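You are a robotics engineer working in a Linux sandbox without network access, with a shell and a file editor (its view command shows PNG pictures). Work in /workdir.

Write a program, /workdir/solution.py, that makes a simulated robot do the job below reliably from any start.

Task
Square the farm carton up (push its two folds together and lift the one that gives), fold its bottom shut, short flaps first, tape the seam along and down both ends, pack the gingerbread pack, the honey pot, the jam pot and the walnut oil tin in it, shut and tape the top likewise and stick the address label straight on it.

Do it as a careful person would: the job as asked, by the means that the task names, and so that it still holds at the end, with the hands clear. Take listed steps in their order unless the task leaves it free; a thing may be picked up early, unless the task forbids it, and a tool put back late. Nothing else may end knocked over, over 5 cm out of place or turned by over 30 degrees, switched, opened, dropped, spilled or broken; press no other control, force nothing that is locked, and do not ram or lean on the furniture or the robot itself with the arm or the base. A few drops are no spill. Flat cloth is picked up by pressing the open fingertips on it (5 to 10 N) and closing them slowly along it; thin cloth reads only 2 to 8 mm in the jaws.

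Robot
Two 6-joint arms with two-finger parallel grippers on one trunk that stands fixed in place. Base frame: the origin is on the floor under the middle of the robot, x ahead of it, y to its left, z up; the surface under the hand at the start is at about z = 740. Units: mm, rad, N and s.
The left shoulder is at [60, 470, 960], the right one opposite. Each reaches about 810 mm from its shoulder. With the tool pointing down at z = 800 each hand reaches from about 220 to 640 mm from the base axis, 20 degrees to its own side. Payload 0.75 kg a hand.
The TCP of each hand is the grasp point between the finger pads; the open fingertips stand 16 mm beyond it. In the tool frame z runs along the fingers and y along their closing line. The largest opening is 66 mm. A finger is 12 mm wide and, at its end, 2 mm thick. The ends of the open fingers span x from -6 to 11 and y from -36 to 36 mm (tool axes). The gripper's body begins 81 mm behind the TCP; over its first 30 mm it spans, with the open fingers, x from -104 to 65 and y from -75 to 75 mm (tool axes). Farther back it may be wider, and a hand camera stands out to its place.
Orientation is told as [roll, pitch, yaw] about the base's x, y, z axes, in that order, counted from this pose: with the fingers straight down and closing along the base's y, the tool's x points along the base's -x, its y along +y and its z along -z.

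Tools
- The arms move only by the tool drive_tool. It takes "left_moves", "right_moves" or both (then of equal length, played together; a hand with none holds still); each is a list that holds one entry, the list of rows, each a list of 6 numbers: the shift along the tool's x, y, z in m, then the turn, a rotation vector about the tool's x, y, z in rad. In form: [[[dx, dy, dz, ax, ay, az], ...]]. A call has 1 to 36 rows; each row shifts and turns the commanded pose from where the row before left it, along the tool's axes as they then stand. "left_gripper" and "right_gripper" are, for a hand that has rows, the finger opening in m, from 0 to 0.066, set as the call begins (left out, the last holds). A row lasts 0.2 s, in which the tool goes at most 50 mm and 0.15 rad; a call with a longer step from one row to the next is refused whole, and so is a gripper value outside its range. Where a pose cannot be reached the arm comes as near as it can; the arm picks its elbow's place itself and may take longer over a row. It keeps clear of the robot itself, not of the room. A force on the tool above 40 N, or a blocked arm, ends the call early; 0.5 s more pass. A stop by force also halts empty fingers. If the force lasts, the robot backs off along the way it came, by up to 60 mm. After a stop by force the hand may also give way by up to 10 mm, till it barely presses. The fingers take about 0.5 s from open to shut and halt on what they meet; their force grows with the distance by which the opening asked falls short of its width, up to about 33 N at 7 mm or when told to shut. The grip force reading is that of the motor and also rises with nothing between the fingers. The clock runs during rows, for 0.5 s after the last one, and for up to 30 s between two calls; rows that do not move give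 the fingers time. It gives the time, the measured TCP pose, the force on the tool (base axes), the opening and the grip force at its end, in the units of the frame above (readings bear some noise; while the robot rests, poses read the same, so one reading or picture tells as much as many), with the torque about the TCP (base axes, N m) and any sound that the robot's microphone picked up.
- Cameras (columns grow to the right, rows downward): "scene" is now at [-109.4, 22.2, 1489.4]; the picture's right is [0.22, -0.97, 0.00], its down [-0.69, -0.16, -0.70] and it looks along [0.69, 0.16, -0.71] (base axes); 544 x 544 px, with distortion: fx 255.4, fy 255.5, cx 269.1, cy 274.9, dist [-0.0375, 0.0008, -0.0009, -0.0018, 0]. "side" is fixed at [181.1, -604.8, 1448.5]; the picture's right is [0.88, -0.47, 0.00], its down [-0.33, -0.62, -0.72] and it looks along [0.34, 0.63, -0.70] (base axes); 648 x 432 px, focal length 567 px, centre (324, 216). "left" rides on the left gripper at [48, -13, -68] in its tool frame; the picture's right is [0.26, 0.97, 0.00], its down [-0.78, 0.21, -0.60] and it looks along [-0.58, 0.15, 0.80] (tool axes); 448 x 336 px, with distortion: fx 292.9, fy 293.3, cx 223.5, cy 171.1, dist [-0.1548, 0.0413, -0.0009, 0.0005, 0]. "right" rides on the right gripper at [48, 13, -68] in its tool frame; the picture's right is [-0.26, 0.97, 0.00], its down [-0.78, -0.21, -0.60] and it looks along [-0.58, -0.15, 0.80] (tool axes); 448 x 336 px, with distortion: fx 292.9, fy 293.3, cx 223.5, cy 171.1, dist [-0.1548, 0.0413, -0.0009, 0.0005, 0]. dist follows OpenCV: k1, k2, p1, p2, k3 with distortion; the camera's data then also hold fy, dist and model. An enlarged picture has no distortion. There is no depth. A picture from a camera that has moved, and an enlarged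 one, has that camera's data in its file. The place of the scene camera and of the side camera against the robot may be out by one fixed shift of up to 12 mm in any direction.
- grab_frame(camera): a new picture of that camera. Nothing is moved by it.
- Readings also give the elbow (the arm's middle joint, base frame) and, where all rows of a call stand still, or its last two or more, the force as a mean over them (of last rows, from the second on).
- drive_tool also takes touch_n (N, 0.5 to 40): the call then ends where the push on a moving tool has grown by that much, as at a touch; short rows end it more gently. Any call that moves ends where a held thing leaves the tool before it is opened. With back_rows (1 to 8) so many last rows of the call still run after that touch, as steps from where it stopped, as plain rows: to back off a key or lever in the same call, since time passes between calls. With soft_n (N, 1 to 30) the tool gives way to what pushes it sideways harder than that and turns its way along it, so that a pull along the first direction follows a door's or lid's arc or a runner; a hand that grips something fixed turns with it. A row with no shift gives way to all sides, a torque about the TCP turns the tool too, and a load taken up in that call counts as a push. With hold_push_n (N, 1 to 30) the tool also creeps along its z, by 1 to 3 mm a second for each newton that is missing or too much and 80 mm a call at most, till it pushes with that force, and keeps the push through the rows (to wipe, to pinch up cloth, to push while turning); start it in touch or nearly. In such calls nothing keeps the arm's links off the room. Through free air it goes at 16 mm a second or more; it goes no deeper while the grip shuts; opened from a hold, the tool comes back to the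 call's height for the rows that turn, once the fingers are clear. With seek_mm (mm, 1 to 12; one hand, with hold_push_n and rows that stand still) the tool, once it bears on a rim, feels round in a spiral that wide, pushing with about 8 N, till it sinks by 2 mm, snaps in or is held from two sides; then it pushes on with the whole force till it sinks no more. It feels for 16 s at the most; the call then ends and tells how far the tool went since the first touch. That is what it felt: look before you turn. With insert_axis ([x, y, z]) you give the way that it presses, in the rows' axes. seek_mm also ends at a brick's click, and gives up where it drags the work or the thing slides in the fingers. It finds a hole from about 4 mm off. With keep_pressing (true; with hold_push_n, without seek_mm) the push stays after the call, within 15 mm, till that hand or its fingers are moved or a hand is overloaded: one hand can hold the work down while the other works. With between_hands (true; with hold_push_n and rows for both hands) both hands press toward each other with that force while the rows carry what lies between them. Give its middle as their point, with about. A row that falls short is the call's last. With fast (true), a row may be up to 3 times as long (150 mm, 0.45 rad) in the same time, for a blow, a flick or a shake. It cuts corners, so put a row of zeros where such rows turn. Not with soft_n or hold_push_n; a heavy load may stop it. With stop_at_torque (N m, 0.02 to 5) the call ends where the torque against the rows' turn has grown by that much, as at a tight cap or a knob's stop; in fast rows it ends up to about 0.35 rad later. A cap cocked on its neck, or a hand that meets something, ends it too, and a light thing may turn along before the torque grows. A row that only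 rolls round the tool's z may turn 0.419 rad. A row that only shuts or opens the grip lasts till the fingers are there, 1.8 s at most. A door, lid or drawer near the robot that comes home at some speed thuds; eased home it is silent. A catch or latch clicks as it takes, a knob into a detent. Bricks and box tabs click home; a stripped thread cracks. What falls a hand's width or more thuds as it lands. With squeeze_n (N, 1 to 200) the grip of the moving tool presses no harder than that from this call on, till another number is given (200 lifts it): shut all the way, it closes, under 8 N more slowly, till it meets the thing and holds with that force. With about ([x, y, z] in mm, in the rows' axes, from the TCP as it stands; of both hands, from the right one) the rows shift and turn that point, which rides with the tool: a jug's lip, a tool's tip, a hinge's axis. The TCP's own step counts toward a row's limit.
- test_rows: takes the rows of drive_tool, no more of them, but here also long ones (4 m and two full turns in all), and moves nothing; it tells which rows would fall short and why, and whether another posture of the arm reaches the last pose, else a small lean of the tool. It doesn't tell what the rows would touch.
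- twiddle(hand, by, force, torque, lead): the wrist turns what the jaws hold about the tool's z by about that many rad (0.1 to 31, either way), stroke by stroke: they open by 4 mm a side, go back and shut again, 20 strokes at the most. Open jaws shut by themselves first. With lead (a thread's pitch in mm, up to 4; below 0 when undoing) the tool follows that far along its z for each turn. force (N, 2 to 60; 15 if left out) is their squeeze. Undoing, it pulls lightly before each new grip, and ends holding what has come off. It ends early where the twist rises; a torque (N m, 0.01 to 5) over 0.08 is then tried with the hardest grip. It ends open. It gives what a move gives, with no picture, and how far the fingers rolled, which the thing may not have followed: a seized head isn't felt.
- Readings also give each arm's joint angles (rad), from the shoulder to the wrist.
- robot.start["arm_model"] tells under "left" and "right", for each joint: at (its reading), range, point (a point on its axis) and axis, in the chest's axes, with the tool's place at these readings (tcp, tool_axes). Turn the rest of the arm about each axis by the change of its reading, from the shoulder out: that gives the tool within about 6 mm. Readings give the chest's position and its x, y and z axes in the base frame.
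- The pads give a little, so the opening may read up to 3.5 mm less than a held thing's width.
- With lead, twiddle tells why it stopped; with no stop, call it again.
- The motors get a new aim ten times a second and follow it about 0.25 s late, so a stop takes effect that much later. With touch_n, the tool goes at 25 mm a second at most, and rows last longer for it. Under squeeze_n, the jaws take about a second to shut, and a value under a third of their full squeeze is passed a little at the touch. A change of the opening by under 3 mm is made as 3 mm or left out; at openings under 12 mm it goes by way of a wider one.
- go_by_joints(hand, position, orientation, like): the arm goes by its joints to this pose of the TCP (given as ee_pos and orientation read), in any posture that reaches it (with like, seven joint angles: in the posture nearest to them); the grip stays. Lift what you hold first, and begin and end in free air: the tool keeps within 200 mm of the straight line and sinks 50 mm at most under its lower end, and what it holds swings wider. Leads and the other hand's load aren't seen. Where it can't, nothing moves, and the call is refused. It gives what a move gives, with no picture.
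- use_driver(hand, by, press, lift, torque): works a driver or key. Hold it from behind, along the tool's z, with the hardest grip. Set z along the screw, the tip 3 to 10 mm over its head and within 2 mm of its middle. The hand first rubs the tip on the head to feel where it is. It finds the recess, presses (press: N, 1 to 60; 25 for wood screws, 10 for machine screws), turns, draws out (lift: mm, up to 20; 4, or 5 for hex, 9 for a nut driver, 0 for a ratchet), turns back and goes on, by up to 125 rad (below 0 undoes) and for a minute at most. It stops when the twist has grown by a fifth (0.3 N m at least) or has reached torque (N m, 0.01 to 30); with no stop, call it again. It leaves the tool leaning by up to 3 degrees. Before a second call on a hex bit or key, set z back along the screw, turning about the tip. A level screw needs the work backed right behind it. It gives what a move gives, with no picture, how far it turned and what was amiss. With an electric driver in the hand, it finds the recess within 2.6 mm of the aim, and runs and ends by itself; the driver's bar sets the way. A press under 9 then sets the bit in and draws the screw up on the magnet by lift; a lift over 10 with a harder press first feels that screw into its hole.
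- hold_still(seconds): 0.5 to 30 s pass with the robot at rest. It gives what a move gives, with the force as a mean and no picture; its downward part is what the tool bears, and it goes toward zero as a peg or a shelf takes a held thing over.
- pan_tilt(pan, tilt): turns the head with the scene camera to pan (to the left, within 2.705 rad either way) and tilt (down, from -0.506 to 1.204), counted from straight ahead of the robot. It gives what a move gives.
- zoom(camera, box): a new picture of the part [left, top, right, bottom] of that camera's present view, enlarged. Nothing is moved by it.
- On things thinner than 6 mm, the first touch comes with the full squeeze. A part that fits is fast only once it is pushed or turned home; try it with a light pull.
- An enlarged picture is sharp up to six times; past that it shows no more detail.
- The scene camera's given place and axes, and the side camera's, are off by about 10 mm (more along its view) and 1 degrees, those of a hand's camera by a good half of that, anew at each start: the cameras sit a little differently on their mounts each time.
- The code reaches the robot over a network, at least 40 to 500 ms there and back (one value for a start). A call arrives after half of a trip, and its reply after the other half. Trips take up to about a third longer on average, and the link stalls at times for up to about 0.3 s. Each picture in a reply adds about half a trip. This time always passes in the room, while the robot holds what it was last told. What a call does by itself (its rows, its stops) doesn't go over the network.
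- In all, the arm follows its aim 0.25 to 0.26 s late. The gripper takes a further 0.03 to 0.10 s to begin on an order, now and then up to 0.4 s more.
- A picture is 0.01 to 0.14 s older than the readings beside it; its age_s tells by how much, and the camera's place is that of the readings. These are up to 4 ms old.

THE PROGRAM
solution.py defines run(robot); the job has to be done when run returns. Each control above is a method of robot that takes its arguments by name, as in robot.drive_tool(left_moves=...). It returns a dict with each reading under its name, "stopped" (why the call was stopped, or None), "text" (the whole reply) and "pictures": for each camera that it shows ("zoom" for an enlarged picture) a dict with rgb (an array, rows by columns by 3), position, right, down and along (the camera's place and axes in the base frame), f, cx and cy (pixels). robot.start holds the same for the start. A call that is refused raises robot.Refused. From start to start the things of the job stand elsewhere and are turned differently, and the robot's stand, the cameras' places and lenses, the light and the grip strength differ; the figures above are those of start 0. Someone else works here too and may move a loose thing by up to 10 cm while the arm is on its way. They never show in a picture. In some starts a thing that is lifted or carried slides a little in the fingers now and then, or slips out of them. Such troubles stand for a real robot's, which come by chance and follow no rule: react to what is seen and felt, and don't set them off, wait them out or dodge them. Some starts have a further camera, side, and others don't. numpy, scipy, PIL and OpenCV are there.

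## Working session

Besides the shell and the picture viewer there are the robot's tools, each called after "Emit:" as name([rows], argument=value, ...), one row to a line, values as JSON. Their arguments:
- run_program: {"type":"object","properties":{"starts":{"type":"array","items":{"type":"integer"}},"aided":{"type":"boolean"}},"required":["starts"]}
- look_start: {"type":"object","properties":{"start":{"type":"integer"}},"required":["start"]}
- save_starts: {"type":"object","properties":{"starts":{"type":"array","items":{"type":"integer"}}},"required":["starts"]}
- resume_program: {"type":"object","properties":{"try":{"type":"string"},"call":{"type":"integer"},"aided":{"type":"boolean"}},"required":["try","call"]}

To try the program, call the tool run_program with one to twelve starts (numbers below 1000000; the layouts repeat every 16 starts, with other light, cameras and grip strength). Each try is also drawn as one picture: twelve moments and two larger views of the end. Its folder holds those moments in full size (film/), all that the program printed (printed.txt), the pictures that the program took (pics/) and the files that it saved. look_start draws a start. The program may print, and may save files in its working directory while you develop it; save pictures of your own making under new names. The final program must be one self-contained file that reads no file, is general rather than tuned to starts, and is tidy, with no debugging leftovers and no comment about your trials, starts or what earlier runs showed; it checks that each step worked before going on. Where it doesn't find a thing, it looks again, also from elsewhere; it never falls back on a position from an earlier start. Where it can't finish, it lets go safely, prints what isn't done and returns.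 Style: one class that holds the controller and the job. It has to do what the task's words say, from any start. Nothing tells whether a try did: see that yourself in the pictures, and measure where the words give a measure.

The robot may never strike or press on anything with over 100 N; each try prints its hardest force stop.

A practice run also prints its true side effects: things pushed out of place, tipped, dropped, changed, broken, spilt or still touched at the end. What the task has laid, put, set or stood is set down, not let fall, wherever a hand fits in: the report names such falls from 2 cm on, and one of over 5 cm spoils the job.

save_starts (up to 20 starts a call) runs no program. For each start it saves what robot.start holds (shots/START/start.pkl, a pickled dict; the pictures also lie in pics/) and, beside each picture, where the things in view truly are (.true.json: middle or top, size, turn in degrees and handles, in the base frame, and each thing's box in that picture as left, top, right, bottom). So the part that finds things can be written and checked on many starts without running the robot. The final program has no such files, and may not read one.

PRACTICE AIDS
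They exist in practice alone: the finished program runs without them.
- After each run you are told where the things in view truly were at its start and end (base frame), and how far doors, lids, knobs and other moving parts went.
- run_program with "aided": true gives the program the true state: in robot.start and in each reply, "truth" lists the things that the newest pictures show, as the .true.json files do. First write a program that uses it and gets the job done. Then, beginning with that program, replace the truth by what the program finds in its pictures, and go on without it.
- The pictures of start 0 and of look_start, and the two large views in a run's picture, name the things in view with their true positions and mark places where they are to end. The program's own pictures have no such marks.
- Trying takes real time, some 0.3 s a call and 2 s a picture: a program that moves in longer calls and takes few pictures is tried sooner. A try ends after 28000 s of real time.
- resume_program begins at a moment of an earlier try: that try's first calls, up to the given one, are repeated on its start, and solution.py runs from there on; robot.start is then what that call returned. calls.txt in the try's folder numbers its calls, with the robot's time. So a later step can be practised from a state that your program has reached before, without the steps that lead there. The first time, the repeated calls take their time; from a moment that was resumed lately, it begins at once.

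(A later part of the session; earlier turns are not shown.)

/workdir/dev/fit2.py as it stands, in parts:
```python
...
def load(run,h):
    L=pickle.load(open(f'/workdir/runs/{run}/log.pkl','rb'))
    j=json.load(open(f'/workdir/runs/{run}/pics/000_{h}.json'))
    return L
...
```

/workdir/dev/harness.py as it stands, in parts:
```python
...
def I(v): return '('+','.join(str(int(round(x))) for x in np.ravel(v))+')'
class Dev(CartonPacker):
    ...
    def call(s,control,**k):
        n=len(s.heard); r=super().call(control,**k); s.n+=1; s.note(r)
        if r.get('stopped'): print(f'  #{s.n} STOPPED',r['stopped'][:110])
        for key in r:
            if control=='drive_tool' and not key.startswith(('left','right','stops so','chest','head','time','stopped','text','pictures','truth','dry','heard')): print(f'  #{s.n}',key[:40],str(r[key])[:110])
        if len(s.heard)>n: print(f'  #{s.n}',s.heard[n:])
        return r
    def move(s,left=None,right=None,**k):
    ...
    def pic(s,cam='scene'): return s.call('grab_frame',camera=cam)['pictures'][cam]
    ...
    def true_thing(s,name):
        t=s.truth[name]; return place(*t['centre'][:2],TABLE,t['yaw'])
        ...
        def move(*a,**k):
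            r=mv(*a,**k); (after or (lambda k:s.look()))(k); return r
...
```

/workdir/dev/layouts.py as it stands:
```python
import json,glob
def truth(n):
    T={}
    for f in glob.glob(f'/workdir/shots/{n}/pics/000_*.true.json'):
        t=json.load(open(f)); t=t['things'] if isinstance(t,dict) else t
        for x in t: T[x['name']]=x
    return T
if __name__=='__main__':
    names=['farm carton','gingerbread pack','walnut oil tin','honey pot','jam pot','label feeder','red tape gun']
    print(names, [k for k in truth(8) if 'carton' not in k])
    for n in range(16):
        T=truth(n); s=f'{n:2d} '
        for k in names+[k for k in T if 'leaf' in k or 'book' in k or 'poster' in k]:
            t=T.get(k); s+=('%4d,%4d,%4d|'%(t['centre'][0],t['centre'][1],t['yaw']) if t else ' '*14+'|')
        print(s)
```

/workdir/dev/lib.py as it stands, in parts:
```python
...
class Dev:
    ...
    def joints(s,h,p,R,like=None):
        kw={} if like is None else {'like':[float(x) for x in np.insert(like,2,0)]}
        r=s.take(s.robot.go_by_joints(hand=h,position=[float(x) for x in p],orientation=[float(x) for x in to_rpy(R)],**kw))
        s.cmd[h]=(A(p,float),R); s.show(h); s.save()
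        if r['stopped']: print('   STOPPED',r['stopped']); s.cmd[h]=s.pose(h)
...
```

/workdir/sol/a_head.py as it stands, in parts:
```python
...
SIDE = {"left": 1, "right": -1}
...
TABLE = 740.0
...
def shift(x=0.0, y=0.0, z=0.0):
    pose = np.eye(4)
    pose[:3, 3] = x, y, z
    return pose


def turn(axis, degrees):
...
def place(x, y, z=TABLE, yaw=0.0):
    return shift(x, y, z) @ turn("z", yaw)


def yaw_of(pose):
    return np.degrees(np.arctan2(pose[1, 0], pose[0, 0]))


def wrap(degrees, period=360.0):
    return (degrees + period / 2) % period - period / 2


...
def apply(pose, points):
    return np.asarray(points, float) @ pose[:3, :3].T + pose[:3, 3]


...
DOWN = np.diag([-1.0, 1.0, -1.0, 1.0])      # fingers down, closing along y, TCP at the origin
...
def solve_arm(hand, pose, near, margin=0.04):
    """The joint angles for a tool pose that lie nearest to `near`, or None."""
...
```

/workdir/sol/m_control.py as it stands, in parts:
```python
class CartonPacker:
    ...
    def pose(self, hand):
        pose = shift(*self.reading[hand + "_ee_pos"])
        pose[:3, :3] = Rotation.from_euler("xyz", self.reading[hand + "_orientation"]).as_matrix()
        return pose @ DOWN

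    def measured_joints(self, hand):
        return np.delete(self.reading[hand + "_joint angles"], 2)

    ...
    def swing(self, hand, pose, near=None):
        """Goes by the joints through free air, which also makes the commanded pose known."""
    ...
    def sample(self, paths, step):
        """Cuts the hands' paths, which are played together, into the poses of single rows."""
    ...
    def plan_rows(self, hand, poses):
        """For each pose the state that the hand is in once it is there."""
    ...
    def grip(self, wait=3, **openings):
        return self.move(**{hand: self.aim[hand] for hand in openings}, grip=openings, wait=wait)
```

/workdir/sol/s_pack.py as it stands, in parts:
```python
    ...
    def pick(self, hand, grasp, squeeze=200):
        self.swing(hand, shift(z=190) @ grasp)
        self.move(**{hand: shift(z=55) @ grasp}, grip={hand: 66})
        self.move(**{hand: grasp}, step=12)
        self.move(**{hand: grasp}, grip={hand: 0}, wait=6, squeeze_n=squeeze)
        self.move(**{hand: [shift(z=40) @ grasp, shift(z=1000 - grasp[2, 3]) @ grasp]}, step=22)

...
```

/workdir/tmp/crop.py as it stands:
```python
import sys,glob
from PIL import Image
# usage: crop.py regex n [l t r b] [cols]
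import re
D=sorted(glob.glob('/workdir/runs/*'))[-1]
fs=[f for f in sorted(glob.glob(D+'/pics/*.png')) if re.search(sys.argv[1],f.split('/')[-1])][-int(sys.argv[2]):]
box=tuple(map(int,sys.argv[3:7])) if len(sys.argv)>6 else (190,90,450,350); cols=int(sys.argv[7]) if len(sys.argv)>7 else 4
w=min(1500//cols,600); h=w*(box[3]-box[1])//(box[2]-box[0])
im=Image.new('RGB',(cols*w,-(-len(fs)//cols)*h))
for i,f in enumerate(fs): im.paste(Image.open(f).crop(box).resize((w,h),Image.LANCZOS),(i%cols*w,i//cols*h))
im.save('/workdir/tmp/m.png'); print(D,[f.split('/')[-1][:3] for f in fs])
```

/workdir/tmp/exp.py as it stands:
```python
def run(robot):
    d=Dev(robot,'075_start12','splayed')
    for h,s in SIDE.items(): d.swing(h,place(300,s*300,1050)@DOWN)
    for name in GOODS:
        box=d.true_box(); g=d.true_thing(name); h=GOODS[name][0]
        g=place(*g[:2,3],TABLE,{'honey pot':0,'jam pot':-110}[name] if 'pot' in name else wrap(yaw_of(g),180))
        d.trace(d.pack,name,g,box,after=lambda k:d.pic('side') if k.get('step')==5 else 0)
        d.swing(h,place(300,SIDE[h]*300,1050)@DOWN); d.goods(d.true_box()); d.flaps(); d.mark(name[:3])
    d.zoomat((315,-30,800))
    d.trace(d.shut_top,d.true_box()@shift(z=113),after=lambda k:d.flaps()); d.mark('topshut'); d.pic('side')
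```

Emit:
resume_program(try="075_start12", call=192, aided=true)

```text
start 12: the program ran to its end; ended at 541 s after 111 calls; force stops 0; side effects: fp loaf broken; fp carton back top is still touched; fp carton front top is still touched; picture: runs/076_start12/film.png
truly, at the start (base frame, mm): farm carton middle [400.0, -40.0, 742.0], turned -90.0 degrees; gingerbread pack middle [360.0, 322.0, 761.0], turned -69.0 degrees; farm carton inside top [350.0, -40.0, 823.0], turned -90.0 degrees; honey pot middle [310.0, -380.0, 769.0], turned -90.0 degrees; jam pot middle [384.0, -382.0, 769.0], turned -62.0 degrees; walnut oil tin middle [252.0, 181.0, 774.0], turned 102.0 degrees; address label middle [498.0, 200.0, 815.0], turned -90.0 degrees; label feeder middle [531.0, 200.0, 777.0], turned -90.0 degrees; farm carton left wall middle [400.0, -10.0, 748.0], turned to 2.0 degrees (shut 90.0, open 0.0); farm carton left bottom flap middle [308.0, -10.0, 748.0], turned to 0.0 degrees (shut 90.0, open 0.0); farm carton left top flap middle [492.0, -10.0, 748.0], turned to 0.0 degrees (shut 90.0, open 0.0); farm carton front bottom flap middle [304.0, -40.0, 742.0], turned to 0.0 degrees (shut 90.0, open 0.0); farm carton front top flap middle [496.0, -40.0, 742.0], turned to 0.0 degrees (shut 90.0, open 0.0); farm carton back bottom flap middle [304.0, -200.0, 751.0], turned to 0.0 degrees (shut 90.0, open 0.0); farm carton back wall middle [400.0, -200.0, 751.0], turned to 178.0 degrees (shut 90.0, open 0.0); farm carton back top flap middle [496.0, -200.0, 751.0], turned to 0.0 degrees (shut 90.0, open 0.0)
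truly, at the end (base frame, mm): farm carton middle [314.0, -134.0, 797.0], turned 180.0 degrees; gingerbread pack middle [305.0, -32.0, 767.0], turned -49.0 degrees; farm carton inside top [314.0, -52.0, 748.0], turned 180.0 degrees; honey pot middle [373.0, -33.0, 776.0], turned -90.0 degrees; walnut oil tin middle [316.0, -37.0, 821.0], turned -92.0 degrees; address label middle [498.0, 200.0, 815.0], turned -90.0 degrees; farm carton right top flap middle [240.0, -51.0, 849.0], turned to 89.6 degrees (shut 90.0, open 0.0); farm carton right wall middle [200.0, -52.0, 797.0], turned to 87.7 degrees (shut 90.0, open 0.0); farm carton back top flap middle [308.0, -11.0, 855.0], turned to 86.6 degrees (shut 90.0, open 0.0); farm carton front top flap middle [314.0, -93.0, 854.0], turned to 88.9 degrees (shut 90.0, open 0.0); farm carton back wall middle [308.0, 30.0, 797.0], turned to 92.3 degrees (shut 90.0, open 0.0); farm carton back bottom flap middle [308.0, -11.0, 742.0], turned to 90.0 degrees (shut 90.0, open 0.0); farm carton left top flap middle [383.0, -54.0, 849.0], turned to 89.7 degrees (shut 90.0, open 0.0); farm carton front bottom flap middle [314.0, -93.0, 742.0], turned to 90.0 degrees (shut 90.0, open 0.0); farm carton left bottom flap middle [383.0, -54.0, 745.0], turned to 89.7 degrees (shut 90.0, open 0.0); farm carton left wall middle [423.0, -52.0, 797.0], turned to 87.7 degrees (shut 90.0, open 0.0)
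truly, parts that move: farm carton left wall turns from 90 (shut) to 0 (open) degrees: 2 at the start, 2 to 87.7 on the way, 87.7 at the end; farm carton left bottom flap turns from 90 (shut) to 0 (open) degrees: 0 at the start, 0 to 90 on the way, 89.7 at the end; farm carton left top flap turns from 90 (shut) to 0 (open) degrees: 0 at the start, -0.4 to 115.3 on the way, 89.7 at the end; farm carton front bottom flap turns from 90 (shut) to 0 (open) degrees: 0 at the start, 0 to 90.2 on the way, 90 at the end; farm carton front top flap turns from 90 (shut) to 0 (open) degrees: 0 at the start, -51.3 to 90.3 on the way, 88.9 at the end; farm carton back bottom flap turns from 90 (shut) to 0 (open) degrees: 0 at the start, 0 to 90.3 on the way, 90 at the end; farm carton back wall turns from 90 (shut) to 0 (open) degrees: 178 at the start, 92.3 to 178 on the way, 92.3 at the end; farm carton back top flap turns from 90 (shut) to 0 (open) degrees: 0 at the start, -100.8 to 87.8 on the way, 86.6 at the end
ft=-51 lt=-0 lw=88 rt=0 rw=88 [('(313,-122,797)', 179.0, 90)]
#266 l p(239,-15,851) e(4,0,5) r(0,-1,0) F(2,-2,7) w0.0
#266 r p(339,-80,842) e(2,1,4) r(0,0,0) F(3,1,6) w44.0
     bw=92 ft=-51 lt=113 lw=88 rt=99 rw=88 [('(312,-123,797)', 178.0, 90)]
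#268 r p(317,-79,839) e(0,2,3) r(0,0,0) F(6,9,0) w43.5
     bw=92 ft=-51 lt=106 lw=88 rt=100 rw=88 [('(312,-123,797)', 178.0, 90)]
#270 r p(310,-82,833) e(0,-2,-3) r(0,0,-1) F(7,9,-8) w61.7
     bw=92 ft=-51 lt=115 lw=88 rt=108 rw=88 [('(306,-129,802)', 176.0, 92)]
#272 l p(160,-13,971) e(-1,0,0) r(0,0,0) F(1,2,-6) w0.0
     bw=92 ft=-51 lt=115 lw=88 rt=108 [('(306,-129,802)', 176.0, 92)]
#274 l p(242,164,964) e(1,0,0) r(0,0,0) F(6,-7,0) w0.0
     bw=92 ft=-51 lt=115 lw=88 rt=108 [('(305,-129,802)', 176.0, 92)]
#276 l p(239,110,884) e(-1,0,-1) r(0,0,0) F(-4,7,1) w0.0
     bt=-50 ft=-51 lt=115 lw=88 rt=107 [('(305,-129,802)', 176.0, 92)]
#278 l p(239,15,911) e(1,2,2) r(0,0,0) F(-4,19,7) w0.0
     bt=40 ft=-51 lt=114 lw=88 rt=106 [('(309,-131,799)', 177.0, 90)]
#280 r p(309,-81,841) e(-2,-1,0) r(0,0,0) F(0,0,-5) w0.0
     bt=39 bw=92 ft=-51 lt=84 rt=88 [('(313,-132,797)', 179.0, 90)]
#282 r p(312,-96,971) e(2,-1,0) r(0,0,0) F(0,1,-4) w0.0
     bt=39 bw=92 ft=-51 lt=84 rt=88 rw=88 [('(313,-133,797)', 179.0, 90)]
#284 l p(241,-8,874) e(3,-6,22) r(-3,-1,0) F(0,7,22) w0.0
     bt=87 bw=92 ft=-51 lt=89 rt=90 rw=88 [('(314,-133,797)', 180.0, 90)]
#287 r p(278,-190,883) e(0,-1,-1) r(0,0,0) F(-6,-4,4) w0.0
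     bt=88 bw=92 ft=-42 lt=90 rt=90 rw=88 [('(314,-133,797)', 180.0, 90)]
#289 r p(282,-82,871) e(2,4,13) r(2,-1,0) F(-2,-4,19) w0.0
     bt=88 bw=92 ft=88 lt=90 rt=90 rw=88 [('(314,-133,797)', 180.0, 90)]
#291 l p(227,-10,876) e(0,-5,13) r(-2,0,0) F(-3,11,11) w0.0
     bt=86 bw=92 ft=90 lt=90 rt=90 rw=88 [('(314,-133,797)', 180.0, 90)]
#293 l p(225,-18,879) e(0,-4,13) r(-2,0,0) F(-4,13,12) w19.0
     bt=87 bw=92 ft=90 lt=90 rt=90 rw=88 [('(314,-133,797)', 180.0, 90)]
#295 l p(223,-25,882) e(-1,-2,12) r(-1,0,0) F(-4,17,13) w38.6
     bt=87 bw=92 ft=90 lt=90 rt=90 rw=88 [('(314,-133,797)', 180.0, 90)]
#297 l p(221,-32,884) e(-2,-1,12) r(0,0,0) F(-4,21,14) w56.6
     bt=87 bw=92 ft=90 lt=90 rt=90 rw=88 [('(314,-133,797)', 180.0, 90)]
#299 l p(221,-41,872) e(-3,-2,13) r(-1,-1,-1) F(-5,18,15) w57.0
     bt=87 bw=92 ft=90 lt=90 rt=90 rw=88 [('(314,-133,797)', 180.0, 90)]
#301 r p(279,-187,956) e(-1,-1,-2) r(0,0,0) F(6,4,-2) w0.0
     bt=87 bw=92 ft=89 lt=90 rt=90 rw=88 [('(314,-134,797)', 180.0, 90)]
== topshut call 302 t540
```

```bash
cd /workdir; python3 tmp/crop.py side 6 190 90 450 350 3
```

```text
/workdir/runs/076_start12 ['238', '252', '268', '285', '302', '354']
```

View /workdir/tmp/m.png

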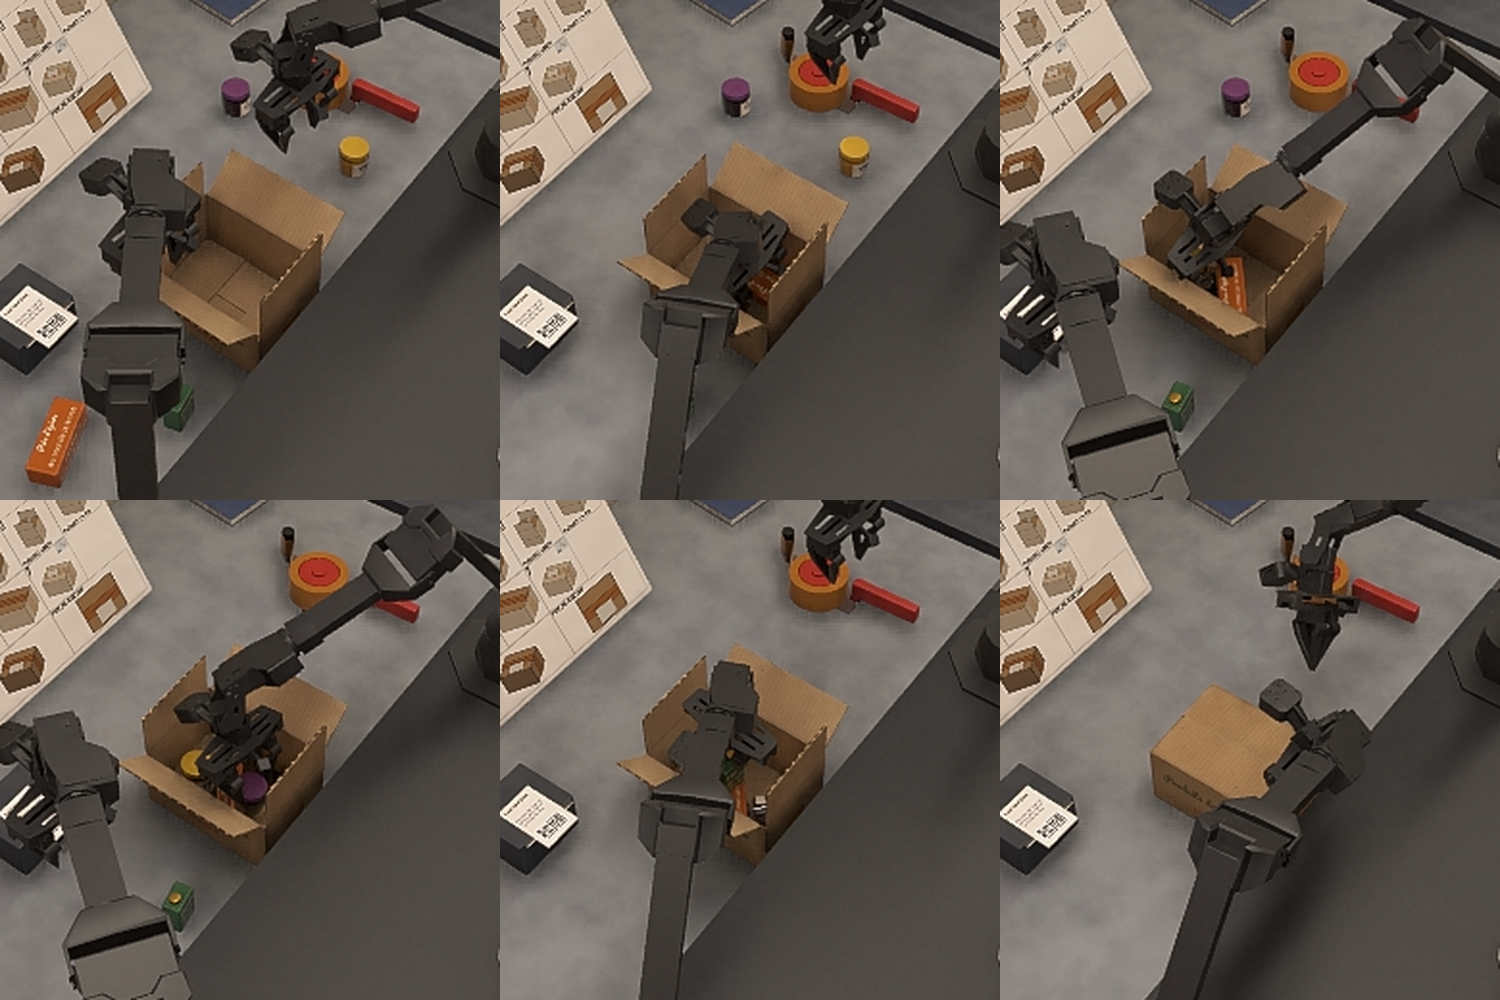

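```bash
cd /workdir; head -42 runs/076_start12/printed.txt | cut -c1-150; python3 - <<'E'
import json,glob
for f in glob.glob('/workdir/shots/12/pics/000_scene.true.json'):
    for t in json.load(open(f))['things']:
        if 'carton' not in t['name']: print(t)
E
```

```text
#197 l p(360,324,834) e(0,2,1) r(0,0,0) F(2,-2,3) w65.7
#198 l p(359,324,778) e(-1,2,0) r(0,0,0) F(2,-2,5) w65.7
#199 l p(360,325,777) e(0,3,-1) r(0,0,0) F(0,1,5) w47.6
#200 l p(360,325,998) e(0,3,-2) r(0,0,0) F(0,0,-8) w47.5
#201 l p(284,-36,997) e(-2,1,-3) r(1,0,0) F(-7,15,-6) w47.5
#202 l p(285,-58,804) e(-2,2,-1) r(0,0,0) F(-6,12,0) w47.5
#203 l p(285,-62,791) e(-2,-3,4) r(-1,0,0) F(1,-1,6) w47.5
#205 l p(282,-59,790) e(-4,0,-1) r(0,0,-1) F(3,-7,-5) w61.5
#206 l p(288,-36,1000) e(2,2,0) r(0,0,0) F(-1,-1,-6) w61.5
     gin(-27,-24,28)y-6t0 hon(3,-339,29)y-90t0 jam(252,-334,29)y-63t0 wal(-64,221,34)y102t0
     bt=-52 bw=92 ft=-51 lt=0 rt=0 rw=88 [('(314,-123,797)', 179.0, 90)]
== gin call 210 t396
#213 r p(309,-381,849) e(-1,-1,0) r(0,0,0) F(1,2,4) w65.8
#214 r p(309,-383,793) e(-1,-3,-1) r(0,0,-1) F(1,-1,0) w65.8
#215 r p(309,-382,792) e(-1,-2,-2) r(0,0,0) F(2,0,5) w51.0
#216 r p(309,-381,997) e(-1,-1,-3) r(0,0,0) F(2,1,-8) w51.0
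#217 r p(342,-26,997) e(-2,0,-3) r(0,0,0) F(-5,-11,-5) w51.0
#218 r p(372,-24,814) e(0,-2,-2) r(0,0,-1) F(-6,-12,-1) w51.1
#219 r p(376,-23,802) e(4,-1,4) r(0,-1,-1) F(1,3,7) w51.1
#221 r p(375,-25,802) e(2,-3,0) r(0,0,0) F(6,10,-3) w65.1
#222 r p(342,-26,1001) e(-3,0,1) r(0,0,0) F(0,1,-4) w65.1
     gin(-8,19,31)y-49t90 hon(60,19,36)y-90t0 jam(252,-334,29)y-63t0 wal(-64,220,34)y102t0
     bt=-52 bw=92 ft=-51 lt=-0 rt=0 rw=88 [('(314,-122,797)', 179.0, 90)]
== hon call 226 t422
#229 r p(559,-381,850) e(0,-2,1) r(0,0,0) F(2,1,3) w65.1
#230 r p(559,-381,794) e(0,-2,0) r(0,0,0) F(1,1,4) w65.1
#231 r p(560,-381,793) e(1,-2,-1) r(0,0,0) F(-2,0,6) w50.7
#232 r p(560,-383,997) e(0,-4,-3) r(0,0,0) F(0,-1,-7) w50.7
#233 r p(279,-23,999) e(0,0,-1) r(-1,0,0) F(-7,-14,-7) w50.7
#234 r p(263,-14,843) e(12,6,27) r(3,-2,-1) F(9,6,14) w50.7
#235 r p(263,-12,837) e(12,8,39) r(3,-2,-1) F(2,-10,36) w50.7
#237 r p(249,-19,808) e(-2,1,6) r(0,0,0) F(2,2,0) w65.0
#238 r p(282,-25,1007) e(3,-2,7) r(0,-1,0) F(-6,-10,-5) w64.7
     gin(-7,21,28)y-50t90 hon(61,19,36)y-90t0 jam(-72,9,33)y128t90 wal(-63,220,34)y102t0
     bt=-52 bw=92 ft=-51 lt=-0 rt=0 rw=88 [('(313,-122,797)', 179.0, 90)]
== jam call 242 t450
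#245 l p(251,180,861) e(-1,-1,1) r(0,0,0) F(2,0,3) w65.9
#246 l p(251,180,805) e(-1,0,0) r(0,0,0) F(1,-2,4) w65.9
#247 l p(251,181,804) e(-1,0,-1) r(0,0,0) F(0,1,6) w29.5
#248 l p(251,181,998) e(-1,0,-2) r(0,0,0) F(0,0,-7) w29.5
#249 l p(310,-20,1000) e(-1,0,0) r(0,0,0) F(-9,17,-8) w29.5
#250 l p(312,-26,849) e(1,-6,22) r(-2,-1,0) F(2,-4,23) w29.4
{'name': 'gingerbread pack', 'centre': [360.0, 322.0, 761.0], 'size': [120.0, 48.0, 42.0], 'yaw': -69.0, 'tilt': 0, 'foot_top_z': [740.0, 782.0], 'box': [152, 253, 191, 280]}
{'name': 'honey pot', 'centre': [310.0, -380.0, 769.0], 'size': [52.0, 52.0, 58.0], 'yaw': -90.0, 'tilt': 0, 'foot_top_z': [740.0, 798.0], 'box': [362, 262, 382, 282]}
{'name': 'jam pot', 'centre': [384.0, -382.0, 769.0], 'size': [52.0, 52.0, 58.0], 'yaw': -62.0, 'tilt': 0, 'foot_top_z': [740.0, 798.0], 'box': [358, 245, 377, 265]}
{'name': 'walnut oil tin', 'centre': [252.0, 181.0, 774.0], 'size': [48.0, 30.0, 69.0], 'yaw': 102.0, 'tilt': 0, 'foot_top_z': [740.0, 809.0], 'box': [199, 281, 217, 299]}
{'name': 'address label', 'centre': [498.0, 200.0, 815.0], 'size': [64.0, 100.0, 0.0], 'yaw': -90.0, 'tilt': 0, 'foot_top_z': [814.0, 816.0], 'box': [197, 216, 218, 236]}
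{'name': 'label feeder', 'centre': [531.0, 200.0, 777.0], 'size': [120.0, 118.0, 75.0], 'yaw': -90.0, 'tilt': 0, 'foot_top_z': [740.0, 815.0], 'box': [190, 208, 228, 242]}
```

```bash
cd /workdir; dev/b 12 <<'E'
def run(robot):
    d=Dev(robot); d.call('pan_tilt',pan=-0.1,tilt=0.9)
    for h,s in SIDE.items(): d.swing(h,place(330,s*330,1050)@DOWN)
    d.pic(); d.pic('left'); d.pic('right'); out=[]
    for h,name,H in (('left','walnut oil tin',69),('right','honey pot',58)):
        s=SIDE[h]
        if name not in d.truth: continue
        g=d.true_thing(name); g=place(*g[:2,3],TABLE,wrap(yaw_of(g)+s*20,180)-s*20 if h=='left' else 0); G=g@shift(z=H-8)@DOWN
        d.pick(h,G)
        def rep(tag):
            d.pic(h); t=d.seen.get(name)
            if d.dry or not t: return
            P=d.pose(h); e=np.array(t['centre'])-apply(P,(0,0,H/2-8))
            print(h[0],tag,'base',I(e),'tool',I(P[:3,:3].T@e),'yaw',round(wrap(t['yaw']-yaw_of(P@DOWN),180)),'tilt',t['tilt'])
        rep('lift')
        for tag,P in (('home',place(330,s*330,950)),('mid',place(315,-30,900)),('low',place(315,-30,830)),('lean',place(315,-30,830)@turn('x',-s*18)),('yaw',place(315,-30,830,-s*80)),('p-22',place(375,-10,830)@turn('y',-22)),('far',place(520,s*250,900))):
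            d.move(**{h:P@DOWN}); rep(tag)
        d.move(**{h:[shift(z=150)@G,G]}); d.grip(**{h:66}); d.move(**{h:shift(z=200)@G})
E
```

```text
dry ok
```

```bash
cd /workdir; sed -i "s/d.move(\*\*{h:P@DOWN}); rep(tag)/d.move(**{h:[place(350,s*50,950)@DOWN]*(tag=='far')+[P@DOWN]}); rep(tag)/; s/place(520,s\*250,900)/place(500,s*250,950)/" tmp/exp.py; dev/b 12 < <(cat tmp/exp.py)
```

```text
dry ok
```

Emit:
run_program(starts=[12,5,11], aided=true)

```text
start 12: the program ran to its end; ended at 83 s after 52 calls; force stops 0; side effects: none; picture: runs/077_start12/film.png
truly, at the start (base frame, mm): farm carton middle [400.0, -40.0, 742.0], turned -90.0 degrees; gingerbread pack middle [360.0, 322.0, 761.0], turned -69.0 degrees; farm carton inside top [350.0, -40.0, 823.0], turned -90.0 degrees; honey pot middle [310.0, -380.0, 769.0], turned -90.0 degrees; jam pot middle [384.0, -382.0, 769.0], turned -62.0 degrees; walnut oil tin middle [252.0, 181.0, 774.0], turned 102.0 degrees; address label middle [498.0, 200.0, 815.0], turned -90.0 degrees; label feeder middle [531.0, 200.0, 777.0], turned -90.0 degrees; farm carton left wall middle [400.0, -10.0, 748.0], turned to 2.0 degrees (shut 90.0, open 0.0); farm carton left bottom flap middle [308.0, -10.0, 748.0], turned to 0.0 degrees (shut 90.0, open 0.0); farm carton left top flap middle [492.0, -10.0, 748.0], turned to 0.0 degrees (shut 90.0, open 0.0); farm carton front bottom flap middle [304.0, -40.0, 742.0], turned to 0.0 degrees (shut 90.0, open 0.0); farm carton front top flap middle [496.0, -40.0, 742.0], turned to 0.0 degrees (shut 90.0, open 0.0); farm carton back bottom flap middle [304.0, -200.0, 751.0], turned to 0.0 degrees (shut 90.0, open 0.0); farm carton back wall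 middle [400.0, -200.0, 751.0], turned to 178.0 degrees (shut 90.0, open 0.0); farm carton back top flap middle [496.0, -200.0, 751.0], turned to 0.0 degrees (shut 90.0, open 0.0)
truly, at the end (base frame, mm): gingerbread pack middle [360.0, 322.0, 761.0], turned -69.0 degrees; farm carton inside top [350.0, -40.0, 823.0], turned -90.0 degrees; honey pot middle [309.0, -380.0, 769.0], turned -90.0 degrees; jam pot middle [384.0, -382.0, 769.0], turned -62.0 degrees; walnut oil tin middle [253.0, 180.0, 774.0], turned 100.0 degrees; address label middle [498.0, 200.0, 815.0], turned -90.0 degrees; red tape gun middle [419.0, -513.0, 769.0], turned 5.0 degrees; farm carton right bottom flap middle [308.0, -230.0, 745.0], turned to -0.0 degrees (shut 90.0, open 0.0); farm carton back bottom flap middle [304.0, -200.0, 751.0], turned to 0.0 degrees (shut 90.0, open 0.0); farm carton right wall middle [400.0, -230.0, 745.0], turned to 2.0 degrees (shut 90.0, open 0.0); farm carton back wall middle [400.0, -200.0, 751.0], turned to 178.0 degrees (shut 90.0, open 0.0); farm carton left bottom flap middle [308.0, -10.0, 748.0], turned to 0.0 degrees (shut 90.0, open 0.0); farm carton front bottom flap middle [304.0, -40.0, 742.0], turned to 0.0 degrees (shut 90.0, open 0.0); farm carton back top flap middle [496.0, -200.0, 751.0], turned to 0.0 degrees (shut 90.0, open 0.0); farm carton left wall middle [400.0, -10.0, 748.0], turned to 2.0 degrees (shut 90.0, open 0.0); label feeder middle [531.0, 200.0, 777.0], turned -90.0 degrees
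truly, parts that move: farm carton left wall turns from 90 (shut) to 0 (open) degrees: 2 at the start, 2 to 2 on the way, 2 at the end; farm carton left bottom flap turns from 90 (shut) to 0 (open) degrees: 0 at the start, 0 to 0 on the way, 0 at the end; farm carton left top flap turns from 90 (shut) to 0 (open) degrees: 0 at the start, 0 to 0 on the way, 0 at the end; farm carton front bottom flap turns from 90 (shut) to 0 (open) degrees: 0 at the start, 0 to 0 on the way, 0 at the end; farm carton front top flap turns from 90 (shut) to 0 (open) degrees: 0 at the start, 0 to 0 on the way, 0 at the end; farm carton back bottom flap turns from 90 (shut) to 0 (open) degrees: 0 at the start, 0 to 0 on the way, 0 at the end; farm carton back wall turns from 90 (shut) to 0 (open) degrees: 178 at the start, 178 to 178 on the way, 178 at the end; farm carton back top flap turns from 90 (shut) to 0 (open) degrees: 0 at the start, 0 to 0 on the way, 0 at the end
l lift base (5,1,2) tool (0,5,-2) yaw 0 tilt 1
l home base (4,4,1) tool (-4,4,-1) yaw 0 tilt 3
l mid base (5,1,0) tool (-5,1,0) yaw 0 tilt 4
l low base (5,2,0) tool (-5,2,0) yaw 0 tilt 4
l lean base (1,2,-1) tool (-1,2,1) yaw 0 tilt 17
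l yaw base (3,0,1) tool (0,3,-1) yaw 0 tilt 1
l p-22 base (4,-1,4) tool (-5,-1,-2) yaw -1 tilt 25
l far base (4,2,1) tool (-4,2,-1) yaw 0 tilt 2
r lift base (1,-2,0) tool (-1,-2,0) yaw 89 tilt 1
r home base (3,-2,-1) tool (-3,-2,1) yaw 90 tilt 0
r mid base (4,0,1) tool (-4,0,-1) yaw 90 tilt 1
r low base (4,-1,0) tool (-4,-1,-1) yaw -90 tilt 1
r lean base (2,-1,0) tool (-2,-1,0) yaw -90 tilt 17
r yaw base (3,0,1) tool (-1,-3,-1) yaw 90 tilt 1
r p-22 base (3,1,2) tool (-4,1,0) yaw 90 tilt 23
r far base (2,-2,-1) tool (-2,-2,0) yaw 89 tilt 0

start 5: the program ran to its end; ended at 87 s after 52 calls; force stops 0; side effects: none; picture: runs/077_start5/film.png
truly, at the start (base frame, mm): farm carton middle [435.0, -48.0, 742.0], turned -94.0 degrees; gingerbread pack middle [317.0, 349.0, 761.0], turned 128.0 degrees; farm carton inside top [385.0, -45.0, 823.0], turned -94.0 degrees; honey pot middle [341.0, -358.0, 769.0], turned 92.0 degrees; jam pot middle [490.0, -348.0, 769.0], turned -120.0 degrees; walnut oil tin middle [268.0, 179.0, 774.0], turned 74.0 degrees; address label middle [469.0, 261.0, 815.0], turned -82.0 degrees; farm carton left bottom flap middle [344.0, -12.0, 748.0], turned to 0.0 degrees (shut 90.0, open 0.0); farm carton front bottom flap middle [338.0, -42.0, 742.0], turned to 0.0 degrees (shut 90.0, open 0.0); farm carton back bottom flap middle [328.0, -201.0, 751.0], turned to 0.0 degrees (shut 90.0, open 0.0); farm carton left wall middle [436.0, -18.0, 748.0], turned to 2.0 degrees (shut 90.0, open 0.0); farm carton back wall middle [424.0, -208.0, 751.0], turned to 178.0 degrees (shut 90.0, open 0.0); label feeder middle [502.0, 265.0, 777.0], turned -82.0 degrees; farm carton left top flap middle [529.0, -24.0,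 748.0], turned to 0.0 degrees (shut 90.0, open 0.0); farm carton back top flap middle [521.0, -214.0, 751.0], turned to 0.0 degrees (shut 90.0, open 0.0); farm carton front top flap middle [531.0, -54.0, 742.0], turned to 0.0 degrees (shut 90.0, open 0.0)
truly, at the end (base frame, mm): gingerbread pack middle [317.0, 349.0, 761.0], turned 128.0 degrees; farm carton inside top [385.0, -45.0, 823.0], turned -94.0 degrees; honey pot middle [339.0, -357.0, 769.0], turned 91.0 degrees; jam pot middle [490.0, -348.0, 769.0], turned -120.0 degrees; walnut oil tin middle [265.0, 179.0, 774.0], turned 75.0 degrees; address label middle [469.0, 261.0, 815.0], turned -82.0 degrees; farm carton right bottom flap middle [330.0, -232.0, 745.0], turned to -0.0 degrees (shut 90.0, open 0.0); red tape gun middle [401.0, -519.0, 769.0], turned 9.0 degrees; farm carton right wall middle [422.0, -238.0, 745.0], turned to 2.0 degrees (shut 90.0, open 0.0); farm carton back bottom flap middle [328.0, -201.0, 751.0], turned to 0.0 degrees (shut 90.0, open 0.0); farm carton back wall middle [424.0, -208.0, 751.0], turned to 178.0 degrees (shut 90.0, open 0.0); farm carton left bottom flap middle [344.0, -12.0, 748.0], turned to 0.0 degrees (shut 90.0, open 0.0); farm carton back top flap middle [521.0, -214.0, 751.0], turned to 0.0 degrees (shut 90.0, open 0.0); label feeder middle [502.0, 265.0, 777.0], turned -82.0 degrees; farm carton front bottom flap middle [338.0, -42.0, 742.0], turned to 0.0 degrees (shut 90.0, open 0.0); farm carton left wall middle [436.0, -18.0, 748.0], turned to 2.0 degrees (shut 90.0, open 0.0)
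truly, parts that move: farm carton left bottom flap turns from 90 (shut) to 0 (open) degrees: 0 at the start, 0 to 0 on the way, 0 at the end; farm carton front bottom flap turns from 90 (shut) to 0 (open) degrees: 0 at the start, 0 to 0 on the way, 0 at the end; farm carton back bottom flap turns from 90 (shut) to 0 (open) degrees: 0 at the start, 0 to 0 on the way, 0 at the end; farm carton left wall turns from 90 (shut) to 0 (open) degrees: 2 at the start, 2 to 2 on the way, 2 at the end; farm carton back wall turns from 90 (shut) to 0 (open) degrees: 178 at the start, 178 to 178 on the way, 178 at the end; farm carton left top flap turns from 90 (shut) to 0 (open) degrees: 0 at the start, 0 to 0 on the way, 0 at the end; farm carton back top flap turns from 90 (shut) to 0 (open) degrees: 0 at the start, 0 to 0 on the way, 0 at the end; farm carton front top flap turns from 90 (shut) to 0 (open) degrees: 0 at the start, 0 to 0 on the way, 0 at the end
l lift base (-5,0,1) tool (-2,-5,-1) yaw 0 tilt 1
l home base (-8,-6,0) tool (8,-6,0) yaw 0 tilt 4
l mid base (-10,-6,4) tool (10,-6,-4) yaw -1 tilt 6
l low base (-9,-5,2) tool (9,-5,-2) yaw -1 tilt 6
l lean base (-5,-4,6) tool (5,-6,-4) yaw 0 tilt 21
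l yaw base (-5,0,3) tool (1,-4,-3) yaw 0 tilt 2
l p-22 base (-9,-2,-2) tool (10,-2,-2) yaw 0 tilt 17
l far base (-6,-4,1) tool (6,-4,-1) yaw -1 tilt 5
r lift base (4,-5,3) tool (-4,-5,-3) yaw 88 tilt 3
r home base (5,-4,1) tool (-4,-4,-1) yaw 89 tilt 2
r mid base (3,5,-1) tool (-3,5,1) yaw 88 tilt 4
r low base (2,4,-1) tool (-2,4,1) yaw 89 tilt 4
r lean base (-5,3,-4) tool (5,2,4) yaw -89 tilt 18
r yaw base (2,2,0) tool (-2,-2,0) yaw 89 tilt 4
r p-22 base (-1,11,6) tool (-1,11,-6) yaw -89 tilt 26
r far base (2,0,1) tool (-2,0,-1) yaw 87 tilt 2

start 11: the program crashed; ended at 5 s after 6 calls; force stops 0; side effects: none; picture: runs/077_start11/film.png
truly, at the start (base frame, mm): farm carton middle [311.0, 41.0, 742.0], turned -99.0 degrees; gingerbread pack middle [387.0, 260.0, 761.0], turned 153.0 degrees; farm carton inside top [262.0, 49.0, 823.0], turned -99.0 degrees; honey pot middle [315.0, -330.0, 769.0], turned -44.0 degrees; jam pot middle [462.0, -335.0, 769.0], turned -163.0 degrees; walnut oil tin middle [571.0, 112.0, 774.0], turned 166.0 degrees; address label middle [525.0, 265.0, 815.0], turned -120.0 degrees; farm carton back wall middle [287.0, -117.0, 751.0], turned to 178.0 degrees (shut 90.0, open 0.0); farm carton back top flap middle [382.0, -131.0, 751.0], turned to 0.0 degrees (shut 90.0, open 0.0); farm carton back bottom flap middle [191.0, -102.0, 751.0], turned to 0.0 degrees (shut 90.0, open 0.0); farm carton front top flap middle [406.0, 27.0, 742.0], turned to 0.0 degrees (shut 90.0, open 0.0); farm carton left wall middle [315.0, 71.0, 748.0], turned to 2.0 degrees (shut 90.0, open 0.0); farm carton left top flap middle [407.0, 57.0, 748.0], turned to 0.0 degrees (shut 90.0, open 0.0); farm carton front bottom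 flap middle [216.0, 56.0, 742.0], turned to 0.0 degrees (shut 90.0, open 0.0); farm carton left bottom flap middle [224.0, 85.0, 748.0], turned to 0.0 degrees (shut 90.0, open 0.0); leaflet middle [651.0, -180.0, 873.0], turned -87.0 degrees
truly, at the end (base frame, mm): farm carton middle [311.0, 41.0, 742.0], turned -99.0 degrees; gingerbread pack middle [387.0, 260.0, 761.0], turned 153.0 degrees; farm carton inside top [262.0, 49.0, 823.0], turned -99.0 degrees; honey pot middle [315.0, -330.0, 769.0], turned -44.0 degrees; jam pot middle [462.0, -335.0, 769.0], turned -163.0 degrees; walnut oil tin middle [571.0, 112.0, 774.0], turned 166.0 degrees; address label middle [525.0, 265.0, 815.0], turned -120.0 degrees; red tape gun middle [354.0, -472.0, 769.0], turned -8.0 degrees; farm carton right top flap middle [373.0, -161.0, 745.0], turned to -0.0 degrees (shut 90.0, open 0.0); label feeder middle [553.0, 248.0, 777.0], turned -120.0 degrees; farm carton back top flap middle [382.0, -131.0, 751.0], turned to 0.0 degrees (shut 90.0, open 0.0); farm carton back wall middle [287.0, -117.0, 751.0], turned to 178.0 degrees (shut 90.0, open 0.0); farm carton left wall middle [315.0, 71.0, 748.0], turned to 2.0 degrees (shut 90.0, open 0.0); farm carton back bottom flap middle [191.0, -102.0, 751.0], turned to 0.0 degrees (shut 90.0, open 0.0); farm carton left bottom flap middle [224.0, 85.0, 748.0], turned to 0.0 degrees (shut 90.0, open 0.0); leaflet middle [651.0, -180.0, 873.0], turned -87.0 degrees
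truly, parts that move: farm carton back wall turns from 90 (shut) to 0 (open) degrees: 178 at the start, 178 to 178 on the way, 178 at the end; farm carton back top flap turns from 90 (shut) to 0 (open) degrees: 0 at the start, 0 to 0 on the way, 0 at the end; farm carton back bottom flap turns from 90 (shut) to 0 (open) degrees: 0 at the start, 0 to 0 on the way, 0 at the end; farm carton front top flap turns from 90 (shut) to 0 (open) degrees: 0 at the start, 0 to 0 on the way, 0 at the end; farm carton left wall turns from 90 (shut) to 0 (open) degrees: 2 at the start, 2 to 2 on the way, 2 at the end; farm carton left top flap turns from 90 (shut) to 0 (open) degrees: 0 at the start, 0 to 0 on the way, 0 at the end; farm carton front bottom flap turns from 90 (shut) to 0 (open) degrees: 0 at the start, 0 to 0 on the way, 0 at the end; farm carton left bottom flap turns from 90 (shut) to 0 (open) degrees: 0 at the start, 0 to 0 on the way, 0 at the end
Traceback (most recent call last):
  File "solution.py", line 737, in run
    d.pick(h,G)
    ~~~~~~^^^^^
  File "solution.py", line 554, in pick
    self.swing(hand, shift(z=190) @ grasp)
    ~~~~~~~~~~^^^^^^^^^^^^^^^^^^^^^^^^^^^^
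  File "solution.py", line 194, in swing
    raise Failed(f"the {hand} hand can't reach a pose")
<run_path>.Failed: the left hand can't reach a pose
```

```bash
cd /workdir
dev/b 5 <<'E'
def run(robot):
    d=Dev(robot); d.call('pan_tilt',pan=-0.1,tilt=0.9); rng=np.random.default_rng(1)
    for h,s in SIDE.items(): d.swing(h,place(330,s*330,1050)@DOWN)
    d.pic(); d.pic('left'); d.pic('right'); out=[]
    for h,name,H in (('left','walnut oil tin',69),('right','honey pot',58)):
        s=SIDE[h]; g=d.true_thing(name); g=place(*g[:2,3],TABLE,wrap(yaw_of(g)+s*20,180)-s*20 if h=='left' else 0); G=g@shift(z=H-14)@DOWN
        d.pick(h,G); n=0
        while n<28:
            P=place(rng.uniform(230,450),s*rng.uniform(-60,350),rng.uniform(900,1020))@turn('x',rng.uniform(-50,50))@turn('y',rng.uniform(-50,40))@turn('z',rng.uniform(-100,100))@DOWN
            try: d.plan_rows(h,d.sample({h:[P]},45)[h])
            except Failed: continue
            if abs(solve_arm(h,P,d.joints[h])[4])<0.3: continue
            d.move(**{h:P},step=45,wait=1); d.pic(h); n+=1; t=d.seen.get(name)
            if t: out.append((h,d.measured_joints(h),d.pose(h),d.heading[h],t))
        d.swing(h,shift(z=200)@G); d.move(**{h:G}); d.grip(**{h:66}); d.move(**{h:shift(z=200)@G})
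    pickle.dump(out,open('cal.pkl','wb')); print(len(out))
E
```

```text
dry ok
```

```bash
cd /workdir; python3 dev/layouts.py
```

```text
['farm carton', 'gingerbread pack', 'walnut oil tin', 'honey pot', 'jam pot', 'label feeder', 'red tape gun'] ['gingerbread pack', 'honey pot', 'jam pot', 'walnut oil tin', 'address label', 'label feeder']
 0               | 371, 338, 119| 270, 254, -99| 317,-242, 121| 633,-263,  -9| 576, 261,-104|              |
 1  450, -90, -90| 327, 157, 119| 377, 294, -36| 379,-433,-105| 498,-404,  65| 581, 150, -90|              |
 2  449,  17, -93| 274,  55,  98| 444, 340,   4| 322,-289,-107| 443,-315,-101|              |              |
 3               | 309, 289,  -1| 292, 142, -47| 238,-318, 131| 433,-260,-171| 512, 227, -63|              |
 4  353,  99,-107| 310, 414, 126| 342, 295,  13| 361,-263,  77| 251,-282, -79| 570, 195, -72|              |
 5  435, -48, -94| 317, 349, 128| 268, 179,  74| 341,-358,  92| 490,-348,-120| 502, 265, -82|              |
 6  339,  80, -99| 251, 327, -13| 313, 449,-149| 218,-236,  55| 384,-225, -70| 415, 315, -75|              |
 7  355,   1, -98| 386, 346,-158| 630,  96,  21| 367,-349,  76| 553,-354,-130| 503, 184, -92|              |
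 8  450, -40, -90| 372, 336, 129| 431, 117, 152| 328,-372,-177| 514,-386, -32| 581, 200, -90|              |
 9  438,  39,-104| 307, 352,-106| 287, 227,  71| 291,-316,-117| 568,-313, -39| 479, 265, -76|              |
10  274, -55, -68| 279, 168, 160| 340, 261,  65| 214,-417,   2| 308,-415, -97| 572,  72, -81|              | 679,-241,-104|
11  311,  41, -99| 387, 260, 153| 571, 112, 166| 315,-330, -44| 462,-335,-163|              |              | 651,-180, -87|
12  400, -40, -90| 360, 322, -69| 252, 181, 102| 310,-380, -90| 384,-382, -62| 531, 200, -90|              |
13               | 252, 254,  -9| 340, 421, -41| 326,-258, -73| 480,-259, -63|              |              |
14  473, -89, -88| 352, 246, -10| 383,  86,  -2| 360,-451, -60| 452,-417, -36| 663, 134, -64|              |
15  333,  18, -95| 268, 350, -80| 287, 206,-134| 379,-346,-155| 284,-328,  17| 508, 212, -90|              |
```

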